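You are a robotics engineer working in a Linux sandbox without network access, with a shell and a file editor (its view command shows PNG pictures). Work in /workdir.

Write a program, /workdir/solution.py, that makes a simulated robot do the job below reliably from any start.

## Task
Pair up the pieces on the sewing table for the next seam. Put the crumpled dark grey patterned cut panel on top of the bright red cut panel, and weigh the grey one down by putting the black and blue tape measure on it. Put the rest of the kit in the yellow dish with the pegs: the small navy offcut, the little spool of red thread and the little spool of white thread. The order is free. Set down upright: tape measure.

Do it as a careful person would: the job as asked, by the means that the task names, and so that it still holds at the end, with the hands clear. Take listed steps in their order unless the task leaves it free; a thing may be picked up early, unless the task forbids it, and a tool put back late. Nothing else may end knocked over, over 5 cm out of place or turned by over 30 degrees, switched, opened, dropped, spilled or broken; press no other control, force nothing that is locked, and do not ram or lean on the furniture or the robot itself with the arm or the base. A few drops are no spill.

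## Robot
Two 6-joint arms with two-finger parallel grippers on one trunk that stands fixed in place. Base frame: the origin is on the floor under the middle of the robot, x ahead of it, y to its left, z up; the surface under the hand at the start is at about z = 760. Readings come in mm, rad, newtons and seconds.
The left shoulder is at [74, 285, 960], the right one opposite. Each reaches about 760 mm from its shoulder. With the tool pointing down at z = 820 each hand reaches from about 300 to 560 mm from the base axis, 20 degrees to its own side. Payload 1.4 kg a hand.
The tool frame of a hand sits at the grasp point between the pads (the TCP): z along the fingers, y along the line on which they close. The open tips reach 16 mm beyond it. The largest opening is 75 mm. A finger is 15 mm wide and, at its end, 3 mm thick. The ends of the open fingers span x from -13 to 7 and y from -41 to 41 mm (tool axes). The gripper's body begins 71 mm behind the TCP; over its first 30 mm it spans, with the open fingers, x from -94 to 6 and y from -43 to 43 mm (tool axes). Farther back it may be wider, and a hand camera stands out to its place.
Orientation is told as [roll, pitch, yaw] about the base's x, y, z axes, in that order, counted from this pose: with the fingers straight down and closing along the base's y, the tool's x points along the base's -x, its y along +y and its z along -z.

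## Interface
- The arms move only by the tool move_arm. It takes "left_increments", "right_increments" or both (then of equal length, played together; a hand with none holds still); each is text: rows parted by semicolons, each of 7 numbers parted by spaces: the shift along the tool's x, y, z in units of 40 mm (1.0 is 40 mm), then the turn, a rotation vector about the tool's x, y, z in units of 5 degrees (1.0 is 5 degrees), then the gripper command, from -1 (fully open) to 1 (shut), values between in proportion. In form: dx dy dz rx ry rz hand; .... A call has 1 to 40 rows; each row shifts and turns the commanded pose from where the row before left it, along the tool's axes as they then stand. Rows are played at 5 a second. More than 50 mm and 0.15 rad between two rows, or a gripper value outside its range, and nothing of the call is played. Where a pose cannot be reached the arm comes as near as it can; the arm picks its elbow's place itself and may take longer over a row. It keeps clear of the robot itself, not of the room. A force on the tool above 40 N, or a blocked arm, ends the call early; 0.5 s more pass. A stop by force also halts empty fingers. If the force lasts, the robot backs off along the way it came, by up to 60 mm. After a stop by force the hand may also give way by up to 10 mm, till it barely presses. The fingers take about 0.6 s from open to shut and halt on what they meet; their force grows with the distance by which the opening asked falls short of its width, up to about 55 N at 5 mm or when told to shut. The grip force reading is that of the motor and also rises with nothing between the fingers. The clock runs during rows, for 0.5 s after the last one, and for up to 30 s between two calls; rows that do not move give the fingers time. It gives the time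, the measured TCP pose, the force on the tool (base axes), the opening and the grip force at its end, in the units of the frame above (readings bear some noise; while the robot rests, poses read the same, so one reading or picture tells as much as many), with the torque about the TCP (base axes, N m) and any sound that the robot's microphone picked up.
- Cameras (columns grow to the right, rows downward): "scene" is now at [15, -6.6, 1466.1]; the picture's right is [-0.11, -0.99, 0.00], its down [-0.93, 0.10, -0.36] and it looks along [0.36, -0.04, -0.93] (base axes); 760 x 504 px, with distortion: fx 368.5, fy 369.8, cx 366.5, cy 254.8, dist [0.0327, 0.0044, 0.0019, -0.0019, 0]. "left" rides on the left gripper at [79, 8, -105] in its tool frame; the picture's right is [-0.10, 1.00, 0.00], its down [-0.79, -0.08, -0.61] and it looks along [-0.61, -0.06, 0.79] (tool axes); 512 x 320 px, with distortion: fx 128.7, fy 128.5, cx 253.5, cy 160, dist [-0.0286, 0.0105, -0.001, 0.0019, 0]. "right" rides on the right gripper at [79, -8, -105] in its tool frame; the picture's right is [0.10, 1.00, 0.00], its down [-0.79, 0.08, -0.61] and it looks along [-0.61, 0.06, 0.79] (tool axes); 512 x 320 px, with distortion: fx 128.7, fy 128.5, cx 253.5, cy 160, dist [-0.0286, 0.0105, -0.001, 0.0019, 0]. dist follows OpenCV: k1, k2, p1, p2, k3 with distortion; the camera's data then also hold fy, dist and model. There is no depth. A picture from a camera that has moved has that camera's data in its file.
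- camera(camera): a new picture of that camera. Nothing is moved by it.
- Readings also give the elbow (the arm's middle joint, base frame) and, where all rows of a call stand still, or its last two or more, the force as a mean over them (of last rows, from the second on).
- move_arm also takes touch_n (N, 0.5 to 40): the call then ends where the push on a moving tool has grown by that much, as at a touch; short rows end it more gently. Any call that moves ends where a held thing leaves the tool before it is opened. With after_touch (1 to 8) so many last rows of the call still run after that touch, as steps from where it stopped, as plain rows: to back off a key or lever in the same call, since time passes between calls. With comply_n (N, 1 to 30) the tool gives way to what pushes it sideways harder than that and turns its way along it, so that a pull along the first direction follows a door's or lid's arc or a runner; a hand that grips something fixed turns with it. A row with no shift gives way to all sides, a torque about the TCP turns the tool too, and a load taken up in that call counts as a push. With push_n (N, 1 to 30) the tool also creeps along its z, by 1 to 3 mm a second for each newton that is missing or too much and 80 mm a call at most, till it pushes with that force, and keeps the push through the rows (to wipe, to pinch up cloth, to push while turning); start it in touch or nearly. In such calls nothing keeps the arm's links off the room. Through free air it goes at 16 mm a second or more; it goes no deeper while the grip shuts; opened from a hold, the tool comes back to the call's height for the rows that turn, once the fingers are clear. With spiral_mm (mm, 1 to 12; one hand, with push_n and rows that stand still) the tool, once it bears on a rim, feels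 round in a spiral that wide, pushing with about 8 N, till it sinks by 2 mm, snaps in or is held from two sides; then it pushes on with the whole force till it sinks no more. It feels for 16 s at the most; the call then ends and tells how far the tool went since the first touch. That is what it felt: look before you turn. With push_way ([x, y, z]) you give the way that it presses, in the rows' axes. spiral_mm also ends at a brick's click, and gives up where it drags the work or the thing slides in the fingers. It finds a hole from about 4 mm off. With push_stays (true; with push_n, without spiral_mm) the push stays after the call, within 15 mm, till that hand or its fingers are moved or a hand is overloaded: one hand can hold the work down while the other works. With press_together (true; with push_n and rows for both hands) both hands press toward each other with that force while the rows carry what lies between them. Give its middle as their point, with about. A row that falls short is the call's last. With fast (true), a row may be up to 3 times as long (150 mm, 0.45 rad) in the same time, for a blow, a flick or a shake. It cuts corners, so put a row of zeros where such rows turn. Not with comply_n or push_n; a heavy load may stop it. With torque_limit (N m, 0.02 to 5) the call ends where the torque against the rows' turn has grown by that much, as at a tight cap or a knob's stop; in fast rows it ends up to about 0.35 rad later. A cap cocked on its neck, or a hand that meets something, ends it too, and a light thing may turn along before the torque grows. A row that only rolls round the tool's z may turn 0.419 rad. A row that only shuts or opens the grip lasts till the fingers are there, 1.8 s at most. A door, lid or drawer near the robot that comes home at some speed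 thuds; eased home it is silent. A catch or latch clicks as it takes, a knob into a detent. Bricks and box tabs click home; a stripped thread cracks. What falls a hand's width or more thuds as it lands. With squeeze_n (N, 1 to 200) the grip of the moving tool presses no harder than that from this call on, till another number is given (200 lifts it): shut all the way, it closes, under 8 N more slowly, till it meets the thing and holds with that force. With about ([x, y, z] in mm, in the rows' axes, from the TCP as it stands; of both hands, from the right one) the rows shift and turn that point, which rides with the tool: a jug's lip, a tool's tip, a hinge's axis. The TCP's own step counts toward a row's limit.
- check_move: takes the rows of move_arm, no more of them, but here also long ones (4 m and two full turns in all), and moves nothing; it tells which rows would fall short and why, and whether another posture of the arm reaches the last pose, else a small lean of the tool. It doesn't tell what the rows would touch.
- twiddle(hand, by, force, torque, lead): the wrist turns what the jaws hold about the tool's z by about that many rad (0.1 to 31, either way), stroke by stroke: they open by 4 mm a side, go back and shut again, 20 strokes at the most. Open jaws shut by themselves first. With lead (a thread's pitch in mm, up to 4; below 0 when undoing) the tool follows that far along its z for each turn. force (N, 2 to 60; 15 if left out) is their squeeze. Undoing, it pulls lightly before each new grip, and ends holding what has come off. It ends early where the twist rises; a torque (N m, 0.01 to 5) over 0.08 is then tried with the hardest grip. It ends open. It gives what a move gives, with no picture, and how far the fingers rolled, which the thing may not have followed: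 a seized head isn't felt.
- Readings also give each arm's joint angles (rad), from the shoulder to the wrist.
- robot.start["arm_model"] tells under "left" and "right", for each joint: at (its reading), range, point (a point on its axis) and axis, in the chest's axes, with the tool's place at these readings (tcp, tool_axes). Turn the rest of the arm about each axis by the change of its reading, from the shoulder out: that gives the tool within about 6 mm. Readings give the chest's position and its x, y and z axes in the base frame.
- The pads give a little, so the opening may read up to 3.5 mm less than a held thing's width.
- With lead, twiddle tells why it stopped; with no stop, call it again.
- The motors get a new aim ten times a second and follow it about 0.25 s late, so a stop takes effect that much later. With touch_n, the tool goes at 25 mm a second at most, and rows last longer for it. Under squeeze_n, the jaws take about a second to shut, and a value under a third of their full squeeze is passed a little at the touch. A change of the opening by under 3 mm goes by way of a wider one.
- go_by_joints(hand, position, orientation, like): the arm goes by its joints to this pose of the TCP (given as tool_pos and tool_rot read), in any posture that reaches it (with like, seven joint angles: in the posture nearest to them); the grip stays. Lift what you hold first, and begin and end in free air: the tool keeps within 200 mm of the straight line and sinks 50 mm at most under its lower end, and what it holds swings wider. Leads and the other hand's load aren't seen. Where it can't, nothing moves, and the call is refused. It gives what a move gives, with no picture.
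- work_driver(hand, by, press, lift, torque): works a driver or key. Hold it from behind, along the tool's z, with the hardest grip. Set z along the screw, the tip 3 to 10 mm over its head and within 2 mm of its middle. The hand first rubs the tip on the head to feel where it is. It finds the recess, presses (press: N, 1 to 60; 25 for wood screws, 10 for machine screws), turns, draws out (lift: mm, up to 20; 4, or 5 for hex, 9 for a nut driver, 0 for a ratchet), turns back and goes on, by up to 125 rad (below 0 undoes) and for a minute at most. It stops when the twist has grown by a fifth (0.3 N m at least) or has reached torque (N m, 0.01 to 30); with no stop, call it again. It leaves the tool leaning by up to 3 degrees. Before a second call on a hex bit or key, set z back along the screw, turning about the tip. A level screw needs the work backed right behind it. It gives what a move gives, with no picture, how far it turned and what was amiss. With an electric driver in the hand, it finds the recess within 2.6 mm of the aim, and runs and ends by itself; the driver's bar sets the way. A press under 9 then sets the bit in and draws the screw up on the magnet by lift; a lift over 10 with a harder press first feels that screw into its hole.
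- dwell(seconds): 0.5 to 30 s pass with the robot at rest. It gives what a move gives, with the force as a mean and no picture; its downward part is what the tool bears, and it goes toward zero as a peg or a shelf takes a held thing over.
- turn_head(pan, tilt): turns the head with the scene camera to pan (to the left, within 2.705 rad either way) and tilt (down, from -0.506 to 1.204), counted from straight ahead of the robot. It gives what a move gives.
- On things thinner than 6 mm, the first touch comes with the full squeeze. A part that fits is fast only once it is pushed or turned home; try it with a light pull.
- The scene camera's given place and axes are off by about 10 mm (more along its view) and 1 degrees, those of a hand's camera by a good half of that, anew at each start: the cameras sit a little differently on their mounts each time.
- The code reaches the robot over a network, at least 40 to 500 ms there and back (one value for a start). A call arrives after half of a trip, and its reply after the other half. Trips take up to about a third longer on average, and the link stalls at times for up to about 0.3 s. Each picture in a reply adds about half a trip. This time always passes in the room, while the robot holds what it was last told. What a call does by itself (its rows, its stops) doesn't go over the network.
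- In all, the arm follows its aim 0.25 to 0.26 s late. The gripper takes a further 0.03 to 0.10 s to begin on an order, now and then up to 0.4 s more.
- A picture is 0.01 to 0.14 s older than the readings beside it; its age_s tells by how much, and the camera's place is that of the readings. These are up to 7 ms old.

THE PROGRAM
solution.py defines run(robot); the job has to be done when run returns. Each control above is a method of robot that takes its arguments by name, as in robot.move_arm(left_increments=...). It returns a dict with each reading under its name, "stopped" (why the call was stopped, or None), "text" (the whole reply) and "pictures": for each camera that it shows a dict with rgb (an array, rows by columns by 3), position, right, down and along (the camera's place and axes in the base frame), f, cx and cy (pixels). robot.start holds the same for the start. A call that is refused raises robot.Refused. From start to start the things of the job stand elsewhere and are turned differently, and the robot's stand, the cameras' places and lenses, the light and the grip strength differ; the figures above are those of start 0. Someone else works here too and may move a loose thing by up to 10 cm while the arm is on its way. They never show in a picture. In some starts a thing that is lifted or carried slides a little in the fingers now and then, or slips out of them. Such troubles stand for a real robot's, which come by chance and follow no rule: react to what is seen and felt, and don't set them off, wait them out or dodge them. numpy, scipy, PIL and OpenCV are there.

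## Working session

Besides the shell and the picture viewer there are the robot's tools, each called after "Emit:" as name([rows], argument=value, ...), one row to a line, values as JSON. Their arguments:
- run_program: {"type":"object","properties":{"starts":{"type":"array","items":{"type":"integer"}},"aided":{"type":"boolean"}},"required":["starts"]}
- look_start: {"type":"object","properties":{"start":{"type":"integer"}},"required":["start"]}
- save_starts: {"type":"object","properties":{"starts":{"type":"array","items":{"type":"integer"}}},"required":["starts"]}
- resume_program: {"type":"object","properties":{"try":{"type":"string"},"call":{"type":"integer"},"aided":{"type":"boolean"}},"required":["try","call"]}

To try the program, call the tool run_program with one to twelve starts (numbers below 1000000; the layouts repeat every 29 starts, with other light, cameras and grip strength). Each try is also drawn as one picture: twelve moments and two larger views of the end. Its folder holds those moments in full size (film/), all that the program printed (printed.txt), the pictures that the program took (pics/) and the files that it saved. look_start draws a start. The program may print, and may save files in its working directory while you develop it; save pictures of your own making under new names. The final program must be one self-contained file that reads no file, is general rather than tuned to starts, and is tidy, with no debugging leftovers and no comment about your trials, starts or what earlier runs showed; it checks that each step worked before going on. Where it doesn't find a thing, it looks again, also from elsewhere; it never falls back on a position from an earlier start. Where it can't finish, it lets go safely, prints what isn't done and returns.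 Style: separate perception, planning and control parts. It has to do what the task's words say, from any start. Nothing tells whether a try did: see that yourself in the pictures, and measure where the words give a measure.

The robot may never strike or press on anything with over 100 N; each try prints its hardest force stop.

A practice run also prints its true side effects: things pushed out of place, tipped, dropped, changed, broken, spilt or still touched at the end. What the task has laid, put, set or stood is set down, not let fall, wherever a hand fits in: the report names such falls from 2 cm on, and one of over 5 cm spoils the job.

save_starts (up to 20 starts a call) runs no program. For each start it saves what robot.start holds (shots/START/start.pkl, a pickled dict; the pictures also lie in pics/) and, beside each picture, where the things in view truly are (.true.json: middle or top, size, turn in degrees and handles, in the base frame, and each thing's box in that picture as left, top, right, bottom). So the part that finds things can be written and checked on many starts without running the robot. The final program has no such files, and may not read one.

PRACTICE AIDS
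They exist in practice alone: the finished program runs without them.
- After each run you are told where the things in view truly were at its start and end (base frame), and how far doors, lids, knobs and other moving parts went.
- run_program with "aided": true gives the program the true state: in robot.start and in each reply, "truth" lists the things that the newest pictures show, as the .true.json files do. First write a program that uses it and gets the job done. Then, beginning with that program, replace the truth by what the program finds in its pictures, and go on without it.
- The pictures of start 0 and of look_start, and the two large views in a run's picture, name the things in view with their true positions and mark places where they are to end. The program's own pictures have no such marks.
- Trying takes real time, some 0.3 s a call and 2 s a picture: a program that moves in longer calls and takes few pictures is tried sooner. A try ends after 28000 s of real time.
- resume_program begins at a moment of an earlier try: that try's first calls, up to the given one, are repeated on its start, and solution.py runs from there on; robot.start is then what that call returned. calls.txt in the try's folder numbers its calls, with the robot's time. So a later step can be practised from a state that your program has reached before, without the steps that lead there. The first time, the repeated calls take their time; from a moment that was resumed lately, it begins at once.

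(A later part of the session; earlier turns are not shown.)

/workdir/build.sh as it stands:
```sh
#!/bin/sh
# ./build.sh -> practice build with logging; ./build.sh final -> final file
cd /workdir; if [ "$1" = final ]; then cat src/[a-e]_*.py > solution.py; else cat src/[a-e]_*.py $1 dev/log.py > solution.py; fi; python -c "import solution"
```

```bash
cd /workdir && cat src/c_plan.py
```

```text
# ======================================================================================
# Planning
# ======================================================================================

MACHINE_FRONT = 85.0     # free depth behind the seam, at any height
CLUTTER_FRONT = 45.0     # free depth behind the seam, close to the table
CLUTTER_HEIGHT = 50.0
OWN_SPACE = 395.0        # the radius that a folded arm sweeps
SHOULDER_RADIUS = 95.0
HOVER = 80.0             # the rise over a grasp from which the hand takes its first look
CARRY = 50.0             # the rise of its second look, at which things are also carried
CLASH = 100.0            # the risk from which a pose counts as touching something
DRAPE_LEAD = 44.0        # how far ahead of the fingers the middle of a draped panel comes to lie
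DRAPE_SIZE = (170.0, 65.0)


@dataclass(frozen=True)
class Grip:
    """How a thing is held: the openings to take and to leave it, the squeeze, its widths when held."""
    taking: float
    leaving: float
    squeeze: float
    widths: tuple


GRIPS = {GREY: Grip(42, 42, 200, (0.8, 14)), OFFCUT: Grip(42, 35, 200, (0.8, 14)),
         TAPE: Grip(75, 60, 200, (26, 40)), **dict.fromkeys(THREADS, Grip(60, 42, 25, (21, 32)))}


class Kinematics:
    """Closed-form inverse kinematics of one arm, with the sizes from the robot's own model."""

    JOINT_MARGIN = 0.07
    LEAST_BEND = 0.36

    def __init__(self, start, hand):
        model = start["arm_model"][hand]
        point = np.array(model["point"]) + start["chest position"]
        axis, angle = np.array(model["axis"]), np.array(model["at"])
        wrist = point[5] + axis[5] * ((point[4] - point[5]) @ axis[5])
        upper, fore = point[3] - point[1], point[4] - point[3]
        self.hand = hand
        self.base = np.array([*point[0, :2], point[1, 2]])
        self.shoulder = np.linalg.norm(point[1] - self.base)
        self.upper, self.fore = np.linalg.norm(upper), np.linalg.norm(fore)
        self.neck = np.linalg.norm(wrist - point[4])
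        self.wrist = (wrist - model["tcp"] - start["chest position"]) @ np.array(model["tool_axes"])
        self.straight_elbow = angle[3] - np.arccos(unit(upper) @ unit(fore))
        self.limits = np.array(model["range"])[[0, 1, 3, 4, 5, 6]]

    def azimuth(self, position):
        return bearing(position[..., :3] - self.base)

    def solve(self, poses):
        """Whether each pose is reached, and points on the wrist, whose motor juts out ahead."""
        axes = tool_axes(poses)
        wrist = poses[..., :3] + axes @ self.wrist
        azimuth = self.azimuth(wrist)
        out, across = heading(azimuth), heading(azimuth + 90)
        sideways = (axes[..., 2] * across).sum(-1)
        neck = unit(axes[..., 2] - sideways[..., None] * across)
        ahead = np.cross(neck, across)
        knuckle = wrist - self.neck * neck
        radius = ((knuckle - self.base) * out).sum(-1) - self.shoulder
        height = knuckle[..., 2] - self.base[2]
        cosine = (radius**2 + height**2 - self.upper**2 - self.fore**2) / (2 * self.upper * self.fore)
        bend = np.arccos(np.clip(cosine, -1, 1))
        lift = np.arctan2(radius, height) - np.arctan2(
            self.fore * np.sin(bend), self.upper + self.fore * np.cos(bend))
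        elbow = bend + self.straight_elbow
        pitch = np.pi - np.arctan2((neck * out).sum(-1), -neck[..., 2]) - lift - elbow
        spin = np.arctan2(-(axes[..., 1] * ahead).sum(-1), -(axes[..., 0] * ahead).sum(-1))
        side = SIDE[self.hand]
        joints = np.stack([-side * np.radians(azimuth), lift, elbow, pitch,
                           np.pi / 2 + side * np.arcsin(sideways), side * spin], -1)
        slack = np.minimum(joints - self.limits[:, 0], self.limits[:, 1] - joints).min(-1)
        reached = (slack > self.JOINT_MARGIN) & (bend > self.LEAST_BEND)
        outline = [wrist + reach * ahead + 33 * way
                   for reach in (50, 100) for way in (neck, -neck, across, -across)]
        return reached, np.stack(outline + [knuckle + 45 * ahead], -2)

    def folded(self, azimuth, radius=240.0):
        """A pose high over the table and close to the arm's base."""
        position = self.base + radius * heading(azimuth)
        return np.array([*position[:2], TABLE_Z + 215, azimuth, 0, 0])

    @property
    def parked(self):
        return self.folded(80.0 * SIDE[self.hand])


def finger_points(opening):
    return np.array([[x, side * (opening / 2 + thickness), z]
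                     for z, back, full in ((16, -13, 3), (0, -25, 7), (-20, -42, 11), (-45, -65, 16))
                     for x in np.linspace(7, back, 3) for side in (-1, 1) for thickness in (0, full)])


def body_points(opening):
    """Points on the gripper's body and on its camera."""
    half = max(45, opening / 2 + 21)
    body = itertools.product((6, -27, -60, -94), np.linspace(-half, half, 5), (-71, -101))
    motor = itertools.product((-9, -79), (-30, 30), (-135, -170, -200))
    camera = itertools.product((72, 102), (-22, 0, 22), (-100, -130))
    return np.array([*body, *motor, *camera, (35, 0, -130), (10, 0, -145)])


def placed(points, poses):
    """Tool points in the base frame, for one pose or many."""
    return poses[..., None, :3] + points @ np.swapaxes(tool_axes(poses), -1, -2)


def backed_off(poses, rise):
    """Poses raised by rise, half way between straight up and back along the fingers."""
    way = UP - tool_axes(poses)[..., 2]
    return shifted(poses, rise * way / way[..., 2:])


def line(start, end, step=25.0, turn=6.0):
    """Poses evenly spaced from start (left out) to end."""
    change = end - start
    count = max(1, np.linalg.norm(change[:3]) / step, np.abs(change[3:]).sum() / turn)
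    return start + np.linspace(0, 1, int(np.ceil(count)) + 1)[1:, None] * change


class Space:
    """What an arm has to keep clear of: the robot, the machine and the things that aren't ignored."""

    def __init__(self, arm, table, ignored=()):
        self.arm, self.seam = arm, table.seam
        self.things = [thing for name, thing in table.things.items() if name not in ignored]

    def risk(self, poses, opening, load=None):
        """Zero for roomy poses, growing as gaps get narrow, infinite for those out of reach."""
        reached, wrist = self.arm.solve(poses)
        fingers = placed(finger_points(opening), poses)
        if load is not None:
            fingers = np.concatenate([fingers, poses[..., None, :3] + load], -2)
        body = placed(body_points(opening), poses)
        whole = np.concatenate([fingers, body, wrist], -2)
        from_base = np.linalg.norm((whole - self.arm.base)[..., :2], axis=-1)
        depth = np.where(from_base > OWN_SPACE, self.seam.depth(whole), -np.inf)
        gaps = [(MOUNT.distance(whole), 8, 25), (from_base - SHOULDER_RADIUS, 0, 25),
                (body[..., 2] - TABLE_Z, 10, 30), (MACHINE_FRONT - depth, 0, 45),
                (np.maximum(CLUTTER_FRONT - depth, whole[..., 2] - TABLE_Z - CLUTTER_HEIGHT), -30, 15)]
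        for thing in self.things:
            gaps += [(thing.distance(fingers), -2, 14), (thing.distance(body), 4, 25)]
        risk = np.where(reached, 0.0, np.inf)
        for gap, least, roomy in gaps:
            narrow = np.maximum(roomy - gap.min(-1), 0) / (roomy - least)
            risk = risk + np.where(narrow > 1, CLASH * narrow, 10 * narrow**2)
        return risk

    def cost(self, poses, opening, rise):
        """What speaks against coming down to each pose: risk, little reach to spare, a twisted wrist."""
        cost = np.full(len(poses), np.inf)
        reached = self.arm.solve(poses)[0]
        if not reached.any():
            return cost
        poses = poses[reached]
        azimuth = self.arm.azimuth(poses)
        risk = np.max([self.risk(backed_off(poses, h), opening) for h in np.linspace(0, rise, 4)], 0)
        for spare, h in itertools.product((10, 25), (0, rise)):
            risk += 2.0 * ~self.arm.solve(shifted(backed_off(poses, h), spare * heading(azimuth)))[0]
        twist = np.abs(poses[:, 3] - azimuth) / 60 + np.abs(poses[:, 4] - 12) / 15 + np.abs(poses[:, 5]) / 4
        cost[reached] = np.where(risk < CLASH, risk + twist, np.inf)
        return cost

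    def route(self, start, goal, opening, load=None):
        """The waypoints of a short and roomy way to goal, or None."""
        first, last = self.arm.azimuth(start), self.arm.azimuth(goal)
        stops = 2 + int(abs(last - first) // 30)
        middle = (start + goal) / 2
        inward = -heading(self.arm.azimuth(middle))
        ways = [[]] + [[shifted(start, rise * UP), shifted(middle, rise * UP + aside * inward),
                        shifted(goal, rise * UP)]
                       for rise in (0, 20, 40, 70) for aside in (-100, -50, 0, 50, 100)]
        for radius, a, b in itertools.product((240, 300), (0, 1), (0, 1)):
            ways.append([self.arm.folded(azimuth, radius)
                         for azimuth in np.linspace(first, last, stops)[a:stops - b]])
        allowed = max(CLASH, *(self.risk(np.array([start, goal]), opening, load) + 20))
        best, best_cost = None, np.inf
        for way in ways:
            corners = [start, *way, goal]
            poses = np.concatenate([line(a, b, 15) for a, b in zip(corners, corners[1:])])
            risk = self.risk(poses, opening, load)
            cost = risk.sum() + 0.2 * len(poses) + (0 if load is None else 0.1 * poses[:, 2].max())
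            if risk.max() < allowed and cost < best_cost:
                best, best_cost = corners[1:], cost
        return best


def load_points(thing, grasp):
    """Points round the foot of a held thing, from the TCP, with room for sag and sway."""
    if thing.name in CLOTHS:
        return ring(30, -32, range(0, 360, 45))
    drop = grasp[2] - (thing.top - thing.size[2]) + 5
    return np.concatenate([ring(thing.size[0] / 2 + margin, -drop, range(0, 360, 20)) for margin in (-12, 8)])


def pose_grid(arm, spots, yaws, leans, rolls=(0,)):
    """All poses at the spots with these angles, and the index of the spot of each."""
    rows = np.array([[index, *spot, *angles] for (index, spot), angles
                     in itertools.product(enumerate(spots), itertools.product(yaws, leans, rolls))], float)
    poses, azimuth = rows[:, 1:], arm.azimuth(rows[:, 1:])
    poses[:, 3] = azimuth + wrap(poses[:, 3] - azimuth)
    return poses, rows[:, 0].astype(int)


def at_height(points, height):
    return points * [1, 1, 0] + (TABLE_Z + height) * UP


# ---- Ways to take hold of each kind of thing: poses, and a cost for each ----

LEANS = range(0, 56, 5)
ANY_YAW = range(0, 360, 15)


def panel_grasps(arm, panel, table):
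    """Pinches on the panel's middle line near one end; an end with no cloth under it is better."""
    options = []
    for yaw in (panel.yaw, panel.yaw + 180):
        along = panel.cover @ heading(yaw)
        inset = min(33, panel.size[0] / 2)
        spot = panel.cover[np.abs(along - np.percentile(along, 1) - inset) < 10].mean(0)
        poses, _ = pose_grid(arm, [at_height(spot, TIP_REACH)], yaw + np.arange(-90, 91, 15), LEANS)
        on_red = table.things[RED].margin(spot) > -15
        options.append((poses, np.abs(wrap(poses[:, 3] - yaw)) / 5 + 25 * on_red))
    return [np.concatenate(part) for part in zip(*options)]


def offcut_grasps(arm, offcut, table):
    poses, _ = pose_grid(arm, [at_height(offcut.centre, TIP_REACH)], offcut.yaw + np.array(ANY_YAW), LEANS)
    return poses, np.abs(wrap(poses[:, 3] - offcut.yaw, 90)) / 15 + poses[:, 4] / 10


def tape_grasps(arm, tape, table):
    yaws = [tape.yaw + half + skew for half in (0, 180) for skew in (-12, 0, 12)]
    spots = [tape.centre + along * heading(tape.yaw) for along in (0, -12, 12)]
    poses, index = pose_grid(arm, spots, yaws, range(-20, 51, 5), (-20, -10, 0, 10, 20))
    return poses, np.abs(wrap(poses[:, 3] - tape.yaw, 180)) / 4 + 8 * (index > 0)


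def spool_grasps(arm, spool, table):
    """A leaning hand aims low and short, so that its fingers cross the spool's middle."""
    if not spool.upright:
        yaws = [spool.yaw + half + skew for half in (0, 180) for skew in (-20, 0, 20)]
        poses, _ = pose_grid(arm, [spool.centre + 6 * UP], yaws, LEANS, (-12, 0, 12))
        return poses, np.abs(wrap(poses[:, 3] - spool.yaw, 180)) / 6
    poses, index = pose_grid(arm, [spool.centre + 8 * UP] * 3, ANY_YAW, LEANS[2:])
    leans = poses[:, 4:5]
    poses[:, :3] -= 0.11 * leans * UP + (0.15 * leans + 8 * index[:, None]) * heading(poses[:, 3])
    return poses, 9.0 * index


# ---- Ways to set each kind of thing down ----


def drape_path(release):
    """From where the panel hangs free, down and backward to where it is let go."""
    ahead = heading(release[..., 3])
    return [shifted(release, forward * ahead + rise * UP) for forward, rise in ((70, 150), (62, 75), (0, 0))]


def panel_releases(arm, panel, table):
    """Drapes that leave the panel over the middle of the red one."""
    red = table.things[RED]
    middles = [red.centre + (x, y, 0) for x in (-30, -15, 0, 15, 30) for y in (-20, 0, 20)]
    poses, _ = pose_grid(arm, at_height(np.array(middles), 35), ANY_YAW, (5, 15, 25))
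    shares = np.array(list(itertools.product(np.linspace(-0.45, 0.45, 7), (-0.4, 0, 0.4), [0])))
    centres, axes = frames(poses[:, [0, 1, 3]], 0)
    outside = ramp(red.margin(centres + shares * (*DRAPE_SIZE, 0) @ axes), 5, -15).mean(-1)
    cost = 25 * outside + np.linalg.norm(poses[:, :2] - red.centre[:2], axis=1) / 8
    poses[:, :3] -= DRAPE_LEAD * heading(poses[:, 3])
    space = Space(arm, table, CLOTHS)
    risk = np.max([space.risk(stage, 0) for stage in drape_path(poses)[:-1]], 0)
    return poses, cost + np.where(risk < CLASH, risk, np.inf)


def tape_releases(arm, tape, table):
    """Places well inside both panels."""
    grey, red = table.things[GREY], table.things[RED]
    spots = np.array([grey.centre + along * heading(grey.yaw) + aside * heading(grey.yaw + 90)
                      for along in (-40, -20, 0, 20, 40) for aside in (-12, 0, 12)])
    margin = np.minimum(grey.margin(spots), red.margin(spots) + 10)
    cost = 20 * ramp(margin, 32, 0) + np.linalg.norm(spots - grey.centre, axis=1) / 12
    poses, index = pose_grid(arm, at_height(spots, TAPE_SIZE[2] / 2 + 8), ANY_YAW, range(-20, 51, 5))
    return poses, cost[index]


def dish_spots(dish, offsets):
    return dish.centre + np.array(offsets) @ np.array([heading(dish.yaw), heading(dish.yaw + 90)])


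def offcut_releases(arm, offcut, table):
    """Toward one end of the dish, with the fingers opening along it."""
    dish = table.things[DISH]
    spots = at_height(dish_spots(dish, [(-10, 0), (10, 0)]), 39)
    poses, _ = pose_grid(arm, spots, dish.yaw + np.array(ANY_YAW), LEANS)
    return poses, np.abs(wrap(poses[:, 3] - dish.yaw - 90, 180)) / 15 + poses[:, 4] / 10


def spool_releases(arm, spool, table):
    """Over the gaps between the pegs, clear of the other spool and, if it can be, of the offcut."""
    dish = table.things[DISH]
    spots = dish_spots(dish, list(itertools.product((-22, 0, 22), (-13, 13))))
    cost = np.zeros(len(spots))
    for name, other in table.things.items():
        if name != spool.name and GOALS.get(name) == DISH:
            gap = np.linalg.norm((spots - other.centre)[:, :2], axis=1)
            cost += (2 if name == OFFCUT else 40) * ramp(gap, 48, 20)
    spots = at_height(spots, PEG_TOPS + spool.size[2] / 2 + 6)
    poses, index = pose_grid(arm, spots, dish.yaw + np.array(ANY_YAW), LEANS)
    return poses, cost[index] + (not spool.upright) * np.abs(wrap(poses[:, 3] - dish.yaw, 180)) / 30


WAYS = {GREY: (panel_grasps, panel_releases), TAPE: (tape_grasps, tape_releases),
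        OFFCUT: (offcut_grasps, offcut_releases), **dict.fromkeys(THREADS, (spool_grasps, spool_releases))}


@dataclass
class Plan:
    hand: str
    grasp: np.ndarray
    release: np.ndarray
    cost: float


def plan_move(arm, name, table, like=None, held=False):
    """The best way for one arm to bring a thing to its goal, or None.

    With like, an earlier plan, it keeps close to that; once the thing is held, to its very grasp.
    A rigid thing is set down at the lean at which it was taken, so that it stands as before.
    """
    thing, grip = table.things[name], GRIPS[name]
    find_grasps, find_releases = WAYS[name]
    if held:
        grasps, grasp_costs = like.grasp[None], np.zeros(1)
    else:
        grasps, grasp_costs = find_grasps(arm, thing, table)
        grasp_costs = grasp_costs + Space(arm, table, (name, *CLOTHS)).cost(grasps, grip.taking, HOVER)
    releases, release_costs = find_releases(arm, thing, table)
    space = Space(arm, table, (name, GOALS[name], *CLOTHS))
    release_costs = release_costs + space.cost(releases, grip.leaving, HOVER)
    if like:
        grasp_costs += np.abs(grasps - like.grasp)[:, 3:].sum(1) / 4
        release_costs += np.abs(releases - like.release).sum(1) / 40
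    costs = grasp_costs[:, None] + release_costs
    if name not in CLOTHS:
        costs[grasps[:, 4, None] != releases[:, 4]] = np.inf
    i, j = np.unravel_index(costs.argmin(), costs.shape)
    return Plan(arm.hand, grasps[i], releases[j], costs[i, j]) if np.isfinite(costs[i, j]) else None


def plan_pull(space, grasp):
    """Up, back and a little to the left, which draws the panel out from under its neighbours."""
    back, left = -heading(grasp[3]), np.cross(UP, space.seam.normal)
    paths = [np.array([shifted(grasp, share * length * back + 10 * left + rise * UP)
                       for share, rise in ((0.3, 50), (0.9, 100), (1, 165))]) for length in (85, 55, 25, 0)]
    return min(paths, key=lambda path: min(space.risk(path, 0).max(), 1000) // 10)


def plan_look(arms, table, point):
    """The arm, and the pose for it, that give a good view of a point; None if there is none."""
    options = []
    for arm in arms:
        spots = [at_height(point + ahead * heading(arm.azimuth(point)), 130) for ahead in (0, 60, -60, -120)]
        poses, index = pose_grid(arm, spots, ANY_YAW, (0, 15, 30, 45))
        costs = Space(arm, table).cost(poses, FULL_OPENING, 0) + 3 * index
        options.append((costs.min(), arm.hand, poses[costs.argmin()]))
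    cost, hand, pose = min(options, key=lambda option: option[0])
    return (hand, pose) if np.isfinite(cost) else None


def is_in_place(name, table):
    """Whether a thing is seen where the job wants it."""
    thing, goal = table.things.get(name), table.things.get(GOALS[name])
    if not (thing and goal):
        return False
    if name == GREY:
        return goal.margin(thing.centre) > 0 and (goal.margin(thing.cover) > -8).mean() > 0.7
    if name == TAPE:
        return thing.upright and goal.margin(thing.centre) > 8
    if name == OFFCUT:
        return goal.margin(thing.centre) > 10 and (goal.margin(thing.cover) > -12).mean() > 0.85
    return goal.margin(thing.centre) > 0
```

```bash
cd /workdir && cat src/d_control.py src/e_job.py
```

```text
# ======================================================================================
# Control
# ======================================================================================


class StepFailed(Exception):
    """A step did not work out; the job looks again before it goes on."""


class Link:
    """The robot, with its latest readings."""

    def __init__(self, robot):
        self.robot = robot
        self.readings = robot.start

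    def call(self, control, **arguments):
        try:
            self.readings = control(**arguments)
        except self.robot.Refused as refusal:
            raise StepFailed(f"a move was refused: {refusal}") from refusal

    def move(self, rows, **options):
        """Plays rows of equal number, given for each hand."""
        texts = {f"{hand}_increments": "; ".join(" ".join(f"{v:.5f}" for v in row) for row in part)
                 for hand, part in rows.items()}
        self.call(self.robot.move_arm, **texts, **options)

    def move_by_joints(self, hand, pose):
        angles = Rotation.from_matrix(tool_axes(pose) @ FINGERS_DOWN).as_euler("xyz")
        self.call(self.robot.go_by_joints, hand=hand, position=pose[:3].tolist(), orientation=angles.tolist())

    def turn_head(self, pan, tilt):
        self.robot.turn_head(pan=pan, tilt=tilt)

    def picture(self, camera):
        return self.robot.camera(camera=camera)["pictures"][camera]


class Arm:
    """Moves one hand, and keeps track of the pose that it was last told."""

    MOST_ROWS = 40

    def __init__(self, link, hand):
        self.link, self.hand = link, hand
        self.kinematics = Kinematics(link.readings, hand)
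        self.command = self.pose
        self.opening = FULL_OPENING

    def reading(self, name):
        return np.array(self.link.readings[f"{self.hand}_{name}"])

    @property
    def pose(self):
        position = self.reading("tool_pos")
        axes = Rotation.from_euler("xyz", self.reading("tool_rot")).as_matrix() @ FINGERS_DOWN
        return pose_of(position, axes, self.kinematics.azimuth(position))

    @property
    def width(self):
        return float(self.reading("gripper_width"))

    def row(self, start, end):
        axes = tool_axes(start)
        turn = Rotation.from_matrix(axes.T @ tool_axes(end)).as_rotvec(degrees=True)
        return [*((end - start)[:3] @ axes / 40), *(turn / 5), 1 - 2 * self.opening / FULL_OPENING]

    def play(self, poses, **options):
        for first in range(0, len(poses), self.MOST_ROWS):
            part = [self.command, *poses[first:first + self.MOST_ROWS]]
            self.link.move({self.hand: [self.row(a, b) for a, b in zip(part, part[1:])]}, **options)
            reply = self.link.readings
            if reply["stopped"] or "short by" in reply["text"]:
                self.command = self.pose
                raise StepFailed(reply["stopped"] or f"the {self.hand} arm fell short")
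            self.command = np.array(part[-1], float)

    def move(self, *waypoints, speed=150.0, **options):
        """Goes through the waypoints at speed (mm a second)."""
        corners = [self.command, *waypoints]
        self.play(np.concatenate([line(a, b, speed / 5, 7.5) for a, b in zip(corners, corners[1:])]),
                  **options)

    def settle(self, target, speed=75.0, tolerance=2.5):
        """Goes to target and makes up for the lag of the soft joints."""
        self.move(target, speed=speed)
        for _ in range(2):
            miss = (target - self.pose)[:3]
            if np.linalg.norm(miss) < tolerance or np.linalg.norm(miss) > 25:
                break
            aim = shifted(self.command, 0.9 * miss)
            if not self.kinematics.solve(aim)[0]:
                break
            self.move(aim, speed=speed)

    def touch_down(self, lowest, step=4.0):
        """Lowers the hand in small steps; tells whether it stopped following above lowest."""
        for _ in range(int((self.pose[2] - lowest) / step) + 4):
            height = self.pose[2]
            if height < lowest:
                break
            self.move(shifted(self.command, -step * UP))
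            if height - self.pose[2] < 0.4 * step:
                return True
        return False

    def grip(self, opening, **options):
        self.opening = opening
        self.play([self.command], **options)

    def holds(self, grip):
        return self.opening == 0 and grip.widths[0] < self.width < grip.widths[1]

    def travel(self, space, goal, load=None):
        """Goes through free air to goal, round whatever stands in the way."""
        waypoints = space.route(self.command, goal, max(self.opening, self.width), load)
        if waypoints is None:
            raise StepFailed(f"the {self.hand} arm has no free way")
        self.move(*waypoints, speed=200 if load is None else 120)
        lag = np.abs(self.pose - self.command)
        if lag[:3].max() > 25 or lag[3:].max() > 6:
            self.command = self.pose
            raise StepFailed(f"the {self.hand} arm did not get there")

    def withdraw(self, rise):
        """Draws the hand back and up, as far as the arm's reach allows."""
        for share in (1, 0.6, 0.3):
            goal = backed_off(self.command, share * rise)
            if self.kinematics.solve(goal)[0]:
                return self.move(goal, speed=75)

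    def park(self, space=None):
        """Draws the hand in, high over the table, and swings it out of the head camera's view."""
        arm = self.kinematics
        if np.allclose(self.command, arm.parked):
            return
        waypoints = space and space.route(self.command, arm.parked, self.opening)
        swing = np.linspace(arm.azimuth(self.command), arm.parked[3], 5)
        try:
            self.move(*(waypoints or map(arm.folded, swing)), speed=200)
        except StepFailed:
            if not self.link.readings["stopped"]:
                self.link.move_by_joints(self.hand, arm.folded(arm.azimuth(self.command)))
                self.command = arm.folded(arm.azimuth(self.command))
            raise


# ======================================================================================
# The job
# ======================================================================================


class Scout:
    """Takes the pictures and keeps the table's state up to date."""

    HEAD_POSES = ((0.0, 1.05), (-0.4, 1.15), (0.45, 1.15))
    SAME_PLACE = 38.0    # the most by which the head's and a hand's camera disagree

    def __init__(self, link, arms):
        self.link, self.arms = link, arms
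        self.table = None
        self.correction = np.zeros(3)
        self.head = None

    def clear_view(self):
        for arm in self.arms.values():
            arm.park(self.table and Space(arm.kinematics, self.table))

    def overview(self, head):
        if head != self.head:
            self.link.turn_head(*head)
            self.head = head
        return Picture(self.link.picture("scene"), self.correction)

    def survey(self):
        """Looks over the whole table, and again from elsewhere for whatever doesn't show."""
        self.clear_view()
        names, seen = {*GOALS, *GOALS.values()}, {}
        for head in self.HEAD_POSES:
            picture = self.overview(head)
            seam = self.table.seam if self.table else find_seam(picture)
            if seam:
                self.table = self.table or Table(seam, {})
                seen = find_all(picture, seam) | seen
            if names <= seen.keys():
                break
        if not self.table:
            raise StepFailed("the sewing table is not in view")
        for thing in seen.values():
            self.note(thing)
        for name in sorted(names - seen.keys()):
            self.search(name)
        return self.table

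    def note(self, thing):
        """A cloth that shows only in part, under what was put on it, keeps its known outline."""
        known = self.table.things.get(thing.name)
        if not (known and thing.name in CLOTHS and len(thing.cover) < 0.9 * len(known.cover)
                and (known.margin(thing.cover) > -15).mean() > 0.95):
            self.table.things[thing.name] = thing

    def inspect(self, name, point):
        """Looks for a thing round a point with a hand's camera."""
        view = plan_look([arm.kinematics for arm in self.arms.values()], self.table, point)
        if view is None:
            return None
        arm = self.arms[view[0]]
        arm.opening = FULL_OPENING
        arm.travel(Space(arm.kinematics, self.table), view[1])
        thing = find(Picture(self.link.picture(arm.hand)), Area(point, 200, self.table.seam), name)
        if thing:
            self.table.things[name] = replace(thing, seen_close=True)
        self.clear_view()
        return thing

    def search(self, name):
        """Tries a thing's last place, and then the whole board, from close up."""
        things, seam = self.table.things, self.table.seam
        if name == OFFCUT and is_in_place(name, self.table):
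            return
        last = things.pop(name, None)
        board = [seam.normal * (seam.offset - 130) + along * np.cross(UP, seam.normal)
                 for along in range(-500, 501, 250)]
        for point in [thing.centre for thing in (last, things.get(GOALS.get(name))) if thing] + board:
            if self.inspect(name, point):
                return

    def sight(self, arm, name):
        """Finds a thing from the hand over it; tells by how much it is off from where it was taken to be."""
        known = self.table.things[name]
        thing = find_again(Picture(self.link.picture(arm.hand)), self.table.seam, known)
        if thing is None:
            raise StepFailed(f"the {name} does not show from the {arm.hand} hand")
        shift = (thing.centre - known.centre) * [1, 1, 0]
        turn = wrap(thing.yaw - known.yaw, 180) if name == TAPE or not thing.upright else 0
        if abs(turn) > 30 or thing.upright != known.upright:
            shift = np.full(3, np.inf)
        if np.linalg.norm(shift) < self.SAME_PLACE:
            thing.yaw -= 0.6 * turn
            if not known.seen_close and name != GREY and np.allclose(thing.size, known.size, rtol=0.15):
                self.recalibrate(shift)
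        self.table.things[name] = replace(thing, seen_close=True)
        return np.linalg.norm(shift)

    def recalibrate(self, shift):
        """Brings the head camera's places toward those that the hands' cameras give."""
        step = shift * (0.5 if self.correction.any() else 1.0)
        self.correction += step
        self.table.correct(step)


class Transfer:
    """One hand brings one thing to its goal."""

    def __init__(self, scout, arm, name, plan):
        self.scout, self.arm, self.name, self.plan = scout, arm, name, plan
        self.table, self.grip = scout.table, GRIPS[name]
        self.load = None

    def space(self, *ignored):
        return Space(self.arm.kinematics, self.table, ignored)

    def replan(self, held=False):
        plan = plan_move(self.arm.kinematics, self.name, self.table, self.plan, held)
        if plan is None:
            raise StepFailed(f"the {self.arm.hand} arm has no safe way to move the {self.name}")
        self.plan = plan

    def check_hold(self):
        if not self.arm.holds(self.grip):
            raise StepFailed(f"the {self.name} is not between the fingers")

    def carry_out(self):
        try:
            self.home_in()
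            self.take()
            if self.name == GREY:
                self.drape()
            else:
                self.carry()
                self.lower(self.plan.release)
            self.let_go()
        except StepFailed:
            self.give_up()
            raise
        finally:
            if self.load is not None:
                del self.table.things[self.name]

    def view_goal(self):
        view = plan_look([self.arm.kinematics], self.table, self.table.things[GOALS[self.name]].centre)
        if view:
            self.arm.travel(self.space(), view[1])
            self.scout.sight(self.arm, GOALS[self.name])
            self.plan = None
            self.replan()

    def home_in(self):
        """Comes down over the thing in two stages; at each it looks and corrects till it is in line."""
        self.arm.opening = self.grip.taking
        if self.name == GREY:
            self.view_goal()
        for rise, tolerance in ((HOVER, 25), (CARRY, 15)):
            for _ in range(3):
                self.arm.travel(self.space(), backed_off(self.plan.grasp, rise))
                off = self.scout.sight(self.arm, self.name)
                self.replan()
                if off < tolerance:
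                    break
            else:
                raise StepFailed(f"the {self.name} does not stay in one place")

    def take(self):
        arm, grasp = self.arm, self.plan.grasp
        arm.move(backed_off(grasp, CARRY - 10), speed=75)
        if self.name in CLOTHS:
            arm.settle(shifted(grasp, 10 * UP))
            arm.touch_down(grasp[2] - 12, 5)
            arm.move(shifted(arm.command, -8 * UP))
        else:
            arm.settle(grasp)
        self.load = load_points(self.table.things[self.name], grasp)
        arm.grip(0, squeeze_n=self.grip.squeeze)
        self.check_hold()

    def drape(self):
        space = self.space(*CLOTHS)
        hanging, *laying = drape_path(self.plan.release)
        self.arm.move(*plan_pull(space, self.plan.grasp), speed=90)
        self.arm.travel(space, hanging, self.load)
        self.check_hold()
        self.arm.move(*laying, speed=75)

    def carry(self):
        """Brings the thing over its goal, which it follows if that is the dish and it was moved."""
        self.arm.move(backed_off(self.plan.grasp, CARRY), speed=75)
        for _ in range(3):
            self.check_hold()
            self.arm.travel(self.space(self.name), backed_off(self.plan.release, CARRY - 10), self.load)
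            if GOALS[self.name] != DISH or self.follow_dish():
                return self.check_hold()
        raise StepFailed("the dish does not stay in one place")

    def follow_dish(self):
        things = self.table.things
        contents = [name for name in GOALS if GOALS[name] == DISH and is_in_place(name, self.table)]
        offsets = [things[name].centre - things[DISH].centre for name in contents]
        off = self.scout.sight(self.arm, DISH)
        for name, offset in zip(contents, offsets):
            things[name] = things[name].moved(things[DISH].centre + offset - things[name].centre)
        self.replan(held=True)
        return off < 25

    def lower(self, pose):
        """Lowers the held thing until it bears on what is under it."""
        arm = self.arm
        arm.move(backed_off(pose, 32), speed=75)
        if self.name in CLOTHS:
            return arm.settle(pose)
        arm.settle(shifted(pose, (22 if self.name == TAPE else 9) * UP))
        arm.touch_down(pose[2] - 16, 4)
        if self.name == TAPE:
            arm.move(shifted(arm.command, -6 * UP))

    def let_go(self):
        self.arm.grip(max(self.grip.leaving, min(self.arm.width + 15, FULL_OPENING)))
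        self.arm.withdraw(HOVER)

    def give_up(self):
        """Puts back what the hand still holds, and draws the hand clear."""
        arm, grasp = self.arm, self.plan.grasp
        if arm.opening == 0 and arm.width > self.grip.widths[0]:
            if np.linalg.norm((arm.pose - grasp)[:3]) > 20:
                arm.travel(self.space(self.name), backed_off(grasp, CARRY), self.load)
                self.lower(shifted(grasp, 10 * UP * (self.name in CLOTHS)))
            self.let_go()
        else:
            arm.withdraw(max(TABLE_Z + 115 - arm.command[2], 10))
            arm.grip(self.grip.taking)


class Job:
    TRIES = 6

    def __init__(self, robot):
        link = Link(robot)
        self.arms = {hand: Arm(link, hand) for hand in SIDE}
        self.scout = Scout(link, self.arms)
        self.tries = dict.fromkeys(GOALS, 0)
        self.undone = list(GOALS)

    def next_transfer(self, table):
        """The first step that is still to do and can be done now."""
        for name in self.undone:
            waiting = name == TAPE and GREY in self.undone
            if waiting or self.tries[name] >= self.TRIES or not {name, GOALS[name]} <= table.things.keys():
                continue
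            plans = [plan_move(arm.kinematics, name, table) for arm in self.arms.values()]
            plan = min(filter(None, plans), key=lambda plan: plan.cost, default=None)
            if plan:
                self.tries[name] += 1
                return Transfer(self.scout, self.arms[plan.hand], name, plan)
        return None

    def carry_out(self):
        """Looks, does one step, and looks again, until a look shows nothing more that it can do."""
        for _ in range(self.TRIES * len(GOALS) + 1):
            try:
                table = self.scout.survey()
                self.undone = [name for name in GOALS if not is_in_place(name, table)]
                transfer = self.next_transfer(table)
                if transfer is None:
                    break
                transfer.carry_out()
            except StepFailed as failure:
                print(f"Looking again: {failure}")
        for name in self.undone:
            print(f"Not done: the {name} is not {'in' if GOALS[name] == DISH else 'on'} the {GOALS[name]}.")


def run(robot):
    Job(robot).carry_out()
```

```bash
cd /workdir; cat dev/log.py dev/util.py dev/rep.py dev/t_hand.py dev/t_scene.py dev/t_spool.py dev/t_plan.py; ls runs
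```

```text
import pickle as _pickle, time as _time
np.set_printoptions(precision=1,suppress=True,linewidth=200)
def _tr(*a):
    with open('trace.txt','a') as f: print(len(LOG.log)-1,*a,file=f)
class _Log:
    def __init__(s,robot): s.r=robot; s.start=robot.start; s.log=[('start',{},robot.start)]
    def __getattr__(s,n):
        f=getattr(s.r,n)
        if n=='Refused': return f
        def g(**k):
            o=f(**k); s.log.append((n,k,o))
            if n=='move_arm' and (o['stopped'] or any(w in o['text'] for w in('short by','leant','sound','thud','hear'))): _tr('TEXT',o['stopped'],'|',[l for l in o['text'].splitlines() if not l.startswith(('left_','right_','chest','head','clock'))])
            return o
        return g
    def save(s): _pickle.dump([(n,k,dict(o)) for n,k,o in s.log],open('log.pkl','wb'))
def _th(t): return '%s %s y%.0f q%.2f%s%s'%(t.name,t.centre,t.yaw,t.quality,'' if t.upright else ' LYING',' %.0fx%.0f'%t.size[:2] if t.cover is not None else '')
def _hook(c,n,after):
    f=getattr(c,n)
    def g(s,*a,**k):
        try: return f(s,*a,**k)
        finally: after(s,*a)
    setattr(c,n,g)
_hook(Arm,'play',lambda s,*a:_tr(' ',s.hand[0],s.command,(s.pose-s.command)[:3],s.reading('wrist_force'),s.width))
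_hook(Scout,'survey',lambda s:(_tr('SURVEY',s.correction,'; '.join(map(_th,s.table.things.values()))),LOG.save()))
_hook(Scout,'sight',lambda s,a,n:_tr('SIGHT',_th(s.table.things[n])))
_hook(Transfer,'__init__',lambda s,*a:_tr('STEP',s.name,s.plan))
_run=run
def run(robot):
    global LOG
    LOG=r=_Log(robot); t0=_time.time()
    try: _run(r)
    finally: r.save(); print('real',round(_time.time()-t0))
import sys,cv2,pickle,glob,json,numpy as np
sys.path.insert(0,'/workdir/dev');sys.path.insert(0,'/workdir')
from mont import mont
from scipy.spatial.transform import Rotation as Rot
np.set_printoptions(precision=1,suppress=True,linewidth=170)
def load(run):
    if isinstance(run,int): run=glob.glob(f'/workdir/runs/{run:03d}_*')[0]
    return pickle.load(open(run+'/log.pkl','rb'))
def pics(log,cam=None):
    out=[];last=None
    for i,(n,k,o) in enumerate(log):
        if 'left_tool_pos' in o: last=o
        for c,p in o.get('pictures',{}).items():
            if n!='start' and (cam is None or c in cam): out.append((i,c,p,o.get('truth'),last))
    return out
def bgr(p,s=1): 
    i=np.ascontiguousarray(p['rgb'][...,::-1])
    return cv2.resize(i,None,fx=s,fy=s,interpolation=cv2.INTER_CUBIC) if s!=1 else i
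def proj(p,P):
    P=np.asarray(P,float);R=np.array([p['right'],p['down'],p['along']]);q=(P-p['position'])@R.T
    x=q[...,0]/q[...,2];y=q[...,1]/q[...,2];k1,k2,p1,p2,k3=p['dist'];r=x*x+y*y;d=1+k1*r+k2*r*r
    return np.stack([p['f']*(x*d+2*p1*x*y+p2*(r+2*x*x))+p['cx'],p['fy']*(y*d+p1*(r+2*y*y)+2*p2*x*y)+p['cy']],-1)
def top(p,z=760,xr=(850,100),yr=(700,-750),res=1.):
    X,Y=np.meshgrid(np.arange(xr[0],xr[1],-res),np.arange(yr[0],yr[1],-res),indexing='ij')
    u=proj(p,np.stack([X,Y,X*0+z],-1)).astype(np.float32)
    return cv2.remap(bgr(p),u[...,0],u[...,1],cv2.INTER_CUBIC)
def overlay(p,truth,s=2):
    im=bgr(p,s)
    def pl(P,col=(0,255,0)):
        P=np.array(P,float)
        if (((P-p['position'])@p['along'])<20).any(): return
        u=(proj(p,P)+.5)*s-.5
        if np.abs(u).max()<5000: cv2.polylines(im,[np.int32(u*16)],True,col,1,cv2.LINE_AA,4)
    for t in truth:
        if 'own_corners' in t: pl(t['own_corners'])
        elif 'size' in t and t['tilt']<15:
            a,b,h=np.array(t['size'])/2;R=Rot.from_euler('z',t['yaw'],degrees=True).as_matrix()
            pts=[[a*np.cos(x),a*np.sin(x),h] for x in np.linspace(0,6.28,16)] if 'spool' in t['name'] else [[a,b,h],[-a,b,h],[-a,-b,h],[a,-b,h]]
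            pl(np.array(pts)@R.T+t['centre'])
            if 'tape' in t['name'] or 'spool' in t['name']: pl((np.array(pts)*[1,1,-1])@R.T+t['centre'],(255,255,0))
    return im
def crop(p,c,half=(110,80),s=3):
    u=proj(p,c);x=int(np.clip(u[0]-half[0],0,p['rgb'].shape[1]-2*half[0]));y=int(np.clip(u[1]-half[1],0,p['rgb'].shape[0]-2*half[1]))
    return cv2.resize(bgr(p)[y:y+2*half[1],x:x+2*half[0]],None,fx=s,fy=s,interpolation=cv2.INTER_CUBIC)
def sheet(run,c,sel=None,cols=4,name='a'):
    P=pics(load(run));
    if sel is not None: P=[P[i] for i in sel] if not isinstance(sel,slice) else P[sel]
    cv2.imwrite(f'/workdir/view/{name}.png',mont([crop(p,c,(95,80),2) if k=='scene' else cv2.resize(bgr(p)[:230,118:391],(380,320),interpolation=cv2.INTER_CUBIC) for i,k,p,*_ in P],cols,[x[0] for x in P]))
def surveys(pat='00[4578]_*'):
    for r in sorted(glob.glob('/workdir/runs/'+pat)):
        i,c,p,t,o=pics(load(r),['scene'])[0]
        yield r.split('/')[-1],p,t
def tagged(tag,pat='007_*'):
    for r in sorted(glob.glob('/workdir/runs/'+pat)):
        L=load(r)
        for i,c,p,t,o in pics(L):
            if L[i][1].get('tag','').startswith(tag): yield r.split('/')[-1],L[i][1].get('tag',''),c,p,t,o,pics(L,['scene'])[0][3]
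from dev.util import *
import re
def changes(L):
    last={};out={}
    for i,c,p,t,o in pics(L):
        k=0;sp=[x for x in t or [] if x['name']=='thread spool']
        for x in t or []:
            n=x['name']
            if n=='thread spool':
                if len(sp)<2: continue
                n=['redS','whiteS'][k];k+=1
            elif n not in('tape measure','peg dish','navy offcut','grey cut panel','red cut panel'): continue
            v=np.array([*x['centre'],x.get('tilt',0)])
            if n in last and np.abs(v-last[n]).max()>3 and (c=='scene' or n=='peg dish'): out.setdefault(i,[]).append('%s %s tilt %d yaw %s'%(n[:6],[int(a) for a in v[:3]],v[3],x.get('yaw')))
            if c=='scene' or n=='peg dish': last[n]=v
    return out
if __name__=='__main__':
  for r in sorted(glob.glob('runs/'+sys.argv[1])):
    print('==',r);L=load(r);ev=[(i,' TRUE '+'; '.join(v)) for i,v in changes(L).items()]
    for l in open(r+'/trace.txt'):
        i=int(l.split()[0]);l=re.sub(r'\.\d(?=[ \],])|array|np.float64|(?<=\d)\.(?=[ \],])|(?<=\.\d\d)\d+','',l[len(str(i)):].rstrip());l=re.sub(' +',' ',l).replace(' ,',',')
        if re.match(r' (%s)'%(sys.argv[2] if sys.argv[2:] else 'STEP|SIGHT|TEXT'),l): ev.append((i,l[:330 if 'SURV' in l else 170]))
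    lo,hi=map(int,sys.argv[3:5]) if sys.argv[3:] else (0,1e9)
    for i,l in sorted(ev,key=lambda e:e[0]):
        if lo<=i<=hi: print(i,l,sep='')
from dev.t_scene import *
for nm in ('tape','red spool','white spool','dish','offcut','grey'):
  last=None
  for r,tag,c,p,t,o,t0 in tagged(nm):
    T,seam=from_truth(t0,S.Thing,S.Seam,S.heading);P=S.Picture(p);A=S.Area(T[nm].centre,140,seam)
    f={'tape':lambda:S.find_tape(P,A),'dish':lambda:S.find_dish(P,A),'offcut':lambda:S.find_offcut(P,A),'grey':lambda:S.find_grey_panel(P,S.Area(T[nm].centre,160))}.get(nm,lambda:S.find_spool(P,A,nm))()
    if r!=last: print('\n',nm[:5],r[9:].ljust(2),end=': ');last=r
    print(d(f,T[nm],360 if nm=='tape' else 180),end='')
from dev.util import *
import dev.S as S,time
from dev.layouts import from_truth
def d(a,b,per=360):
    if a is None: return 'NONE'.ljust(22)
    e=a.centre-b.centre
    return ('%3.0f %3.0f y%4.0f q%.2f%s'%(e[0],e[1],S.wrap(a.yaw-b.yaw,per),a.quality,'' if a.upright else 'L')).ljust(21)
if __name__=='__main__':
  for n,p,t in surveys():
    T,seam=from_truth(t,S.Thing,S.Seam,S.heading);tt=[time.time()]
    P=S.Picture(p);sm=S.find_seam(P);tt.append(time.time())
    A=S.Area(np.array([400,0,0.]),750,sm)
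    red=S.find_red_panel(P,A);off=S.find_offcut(P,A);grey=S.find_grey_panel(P,S.Area(red.centre,400,sm,(-320,200)));tt.append(time.time())
    dish=S.find_dish(P,A);tt.append(time.time());tape=S.find_tape(P,A);tt.append(time.time());rs=S.find_spool(P,A,'red spool');tt.append(time.time());ws=S.find_spool(P,A,'white spool');tt.append(time.time())
    print(n[9:].ljust(2),'seam %.1f %.0f'%(S.bearing(sm.normal),sm.offset-seam.offset),'|',*[(x.centre-T[k].centre)[:2].round() if x else None for x,k in((red,'red'),(off,'offcut'),(grey,'grey'))],'D',d(dish,T['dish'],180),'T',d(tape,T['tape']),'R',d(rs,T['red spool']),'W',d(ws,T['white spool']))
  print(np.diff(tt))
from dev.t_scene import *
for nm in ('red spool','white spool'):
  last=None
  for r,tag,c,p,t,o,t0 in tagged(nm):
    T,seam=from_truth(t0,S.Thing,S.Seam,S.heading);P=S.Picture(p);A=S.Area(T[nm].centre,140,seam)
    f=S.find_spool(P,A,nm)
    if r!=last: print('\n',nm[:5],r[9:].ljust(2),end=': ');last=r
    print(d(f,T[nm],180),end='')
print()
class Ex(S.Area):
    def grid(s,h,st):
        p,i=super().grid(h,st);return p,i&(np.linalg.norm((p-s.ex)[...,:2],axis=-1)>s.r)
for n,p,t in surveys():
    T,seam=from_truth(t,S.Thing,S.Seam,S.heading);P=S.Picture(p);sm=S.find_seam(P);print(n[9:],end=' ')
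    for nm in ('red spool','white spool','tape'):
        F=(lambda A:S.find_spool(P,A,nm)) if nm!='tape' else lambda A:S.find_tape(P,A)
        f=F(S.Area(np.array([400,0,0.]),750,sm));A=Ex(np.array([400,0,0.]),750,sm);Ex.ex=f.centre;Ex.r=35 if nm!='tape' else 75;g=F(A)
        print('| %.2f'%f.quality,g and ('%.2f'%g.quality,g.upright,(g.centre-T['red'].centre)[:2].round().tolist()),end=' ')
    print()
from dev.util import *
import dev.S as S,time
from dev.layouts import layout
from dataclasses import replace
def table(i):
    T,seam=layout(i,S);nm={'dish':S.DISH,'tape':S.TAPE,'offcut':S.OFFCUT,'red':S.RED,'grey':S.GREY};out={}
    for k,t in T.items():
        t=replace(t,name=nm.get(k,k))
        if k=='grey': t=replace(t.moved(12*S.heading(t.yaw+90)),size=(160,70,26))
        if k=='tape': t=replace(t,size=S.TAPE_SIZE)
        if k in('offcut','red','grey'):
            t.cover=np.array([t.centre+a*S.heading(t.yaw)+b*S.heading(t.yaw+90) for a in np.linspace(-.5,.5,25)*t.size[0] for b in np.linspace(-.5,.5,25)*t.size[1]])
            if k=='red': t=S.cloth(S.RED,t.cover[t.cover[:,0]>196],34)
        out[t.name]=t
    return S.Table(seam,out)
def laid(p):
    c=p.release[:3]+44*S.heading(p.release[3]);y=p.release[3]
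    return S.cloth(S.GREY,np.array([c+a*S.heading(y)+b*S.heading(y+90) for a in np.linspace(-85,85,25) for b in np.linspace(-32,32,15)]),26)
st=pickle.load(open('shots/0/start.pkl','rb'));K={h:S.Kinematics(st,h) for h in S.SIDE}
if __name__=='__main__':
  for i in map(int,sys.argv[1:]) if sys.argv[1:] else range(29):
    T=table(i);print(str(i).ljust(2),end=' ');t0=time.time()
    for n in S.GOALS:
        if n not in T.things: print('| ?',end='');continue
        P=[p for p in (S.plan_move(k,n,T) for k in K.values()) if p]
        if not P: print('| NONE',n,end='');continue
        p=min(P,key=lambda p:p.cost);k=K[p.hand]
        r1=S.Space(k,T,[n]).route(k.parked,S.backed_off(p.grasp,80),60)
        r2=S.Space(k,T,[n,S.GOALS[n]]).route(S.backed_off(p.grasp,48),S.backed_off(p.release,48),30,S.load_points(T.things[n],p.grasp)) if n!=S.GREY else [p.grasp]
        print('|',p.hand[0],'%d,%d,%d>%d c%d'%(*p.grasp[3:],p.release[3],p.cost),'' if r1 else 'NOR1','z%d'%max(x[2] for x in r2) if r2 else 'NOR2',end=' ')
        if n==S.GREY: T.things[n]=laid(p)
        else: T.things[n]=replace(T.things[n].moved((p.release[:3]-T.things[n].centre)*[1,1,0]+[0,0,12]),yaw=p.release[3])
        if i in(17,21) and n in(S.GREY,S.TAPE): print(T.things[n].centre[:2],end='')
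    print(round(time.time()-t0))
003_start17
004_start0
005_start1
006_start1
007_start13
007_start2
007_start21
007_start5
007_start8
007_start9
008_start3
008_start4
008_start6
009_start1
009_start7
010_start17
010_start21
010_start7
```

```bash
cd /workdir && ./build.sh
```

```text
(no output)
```

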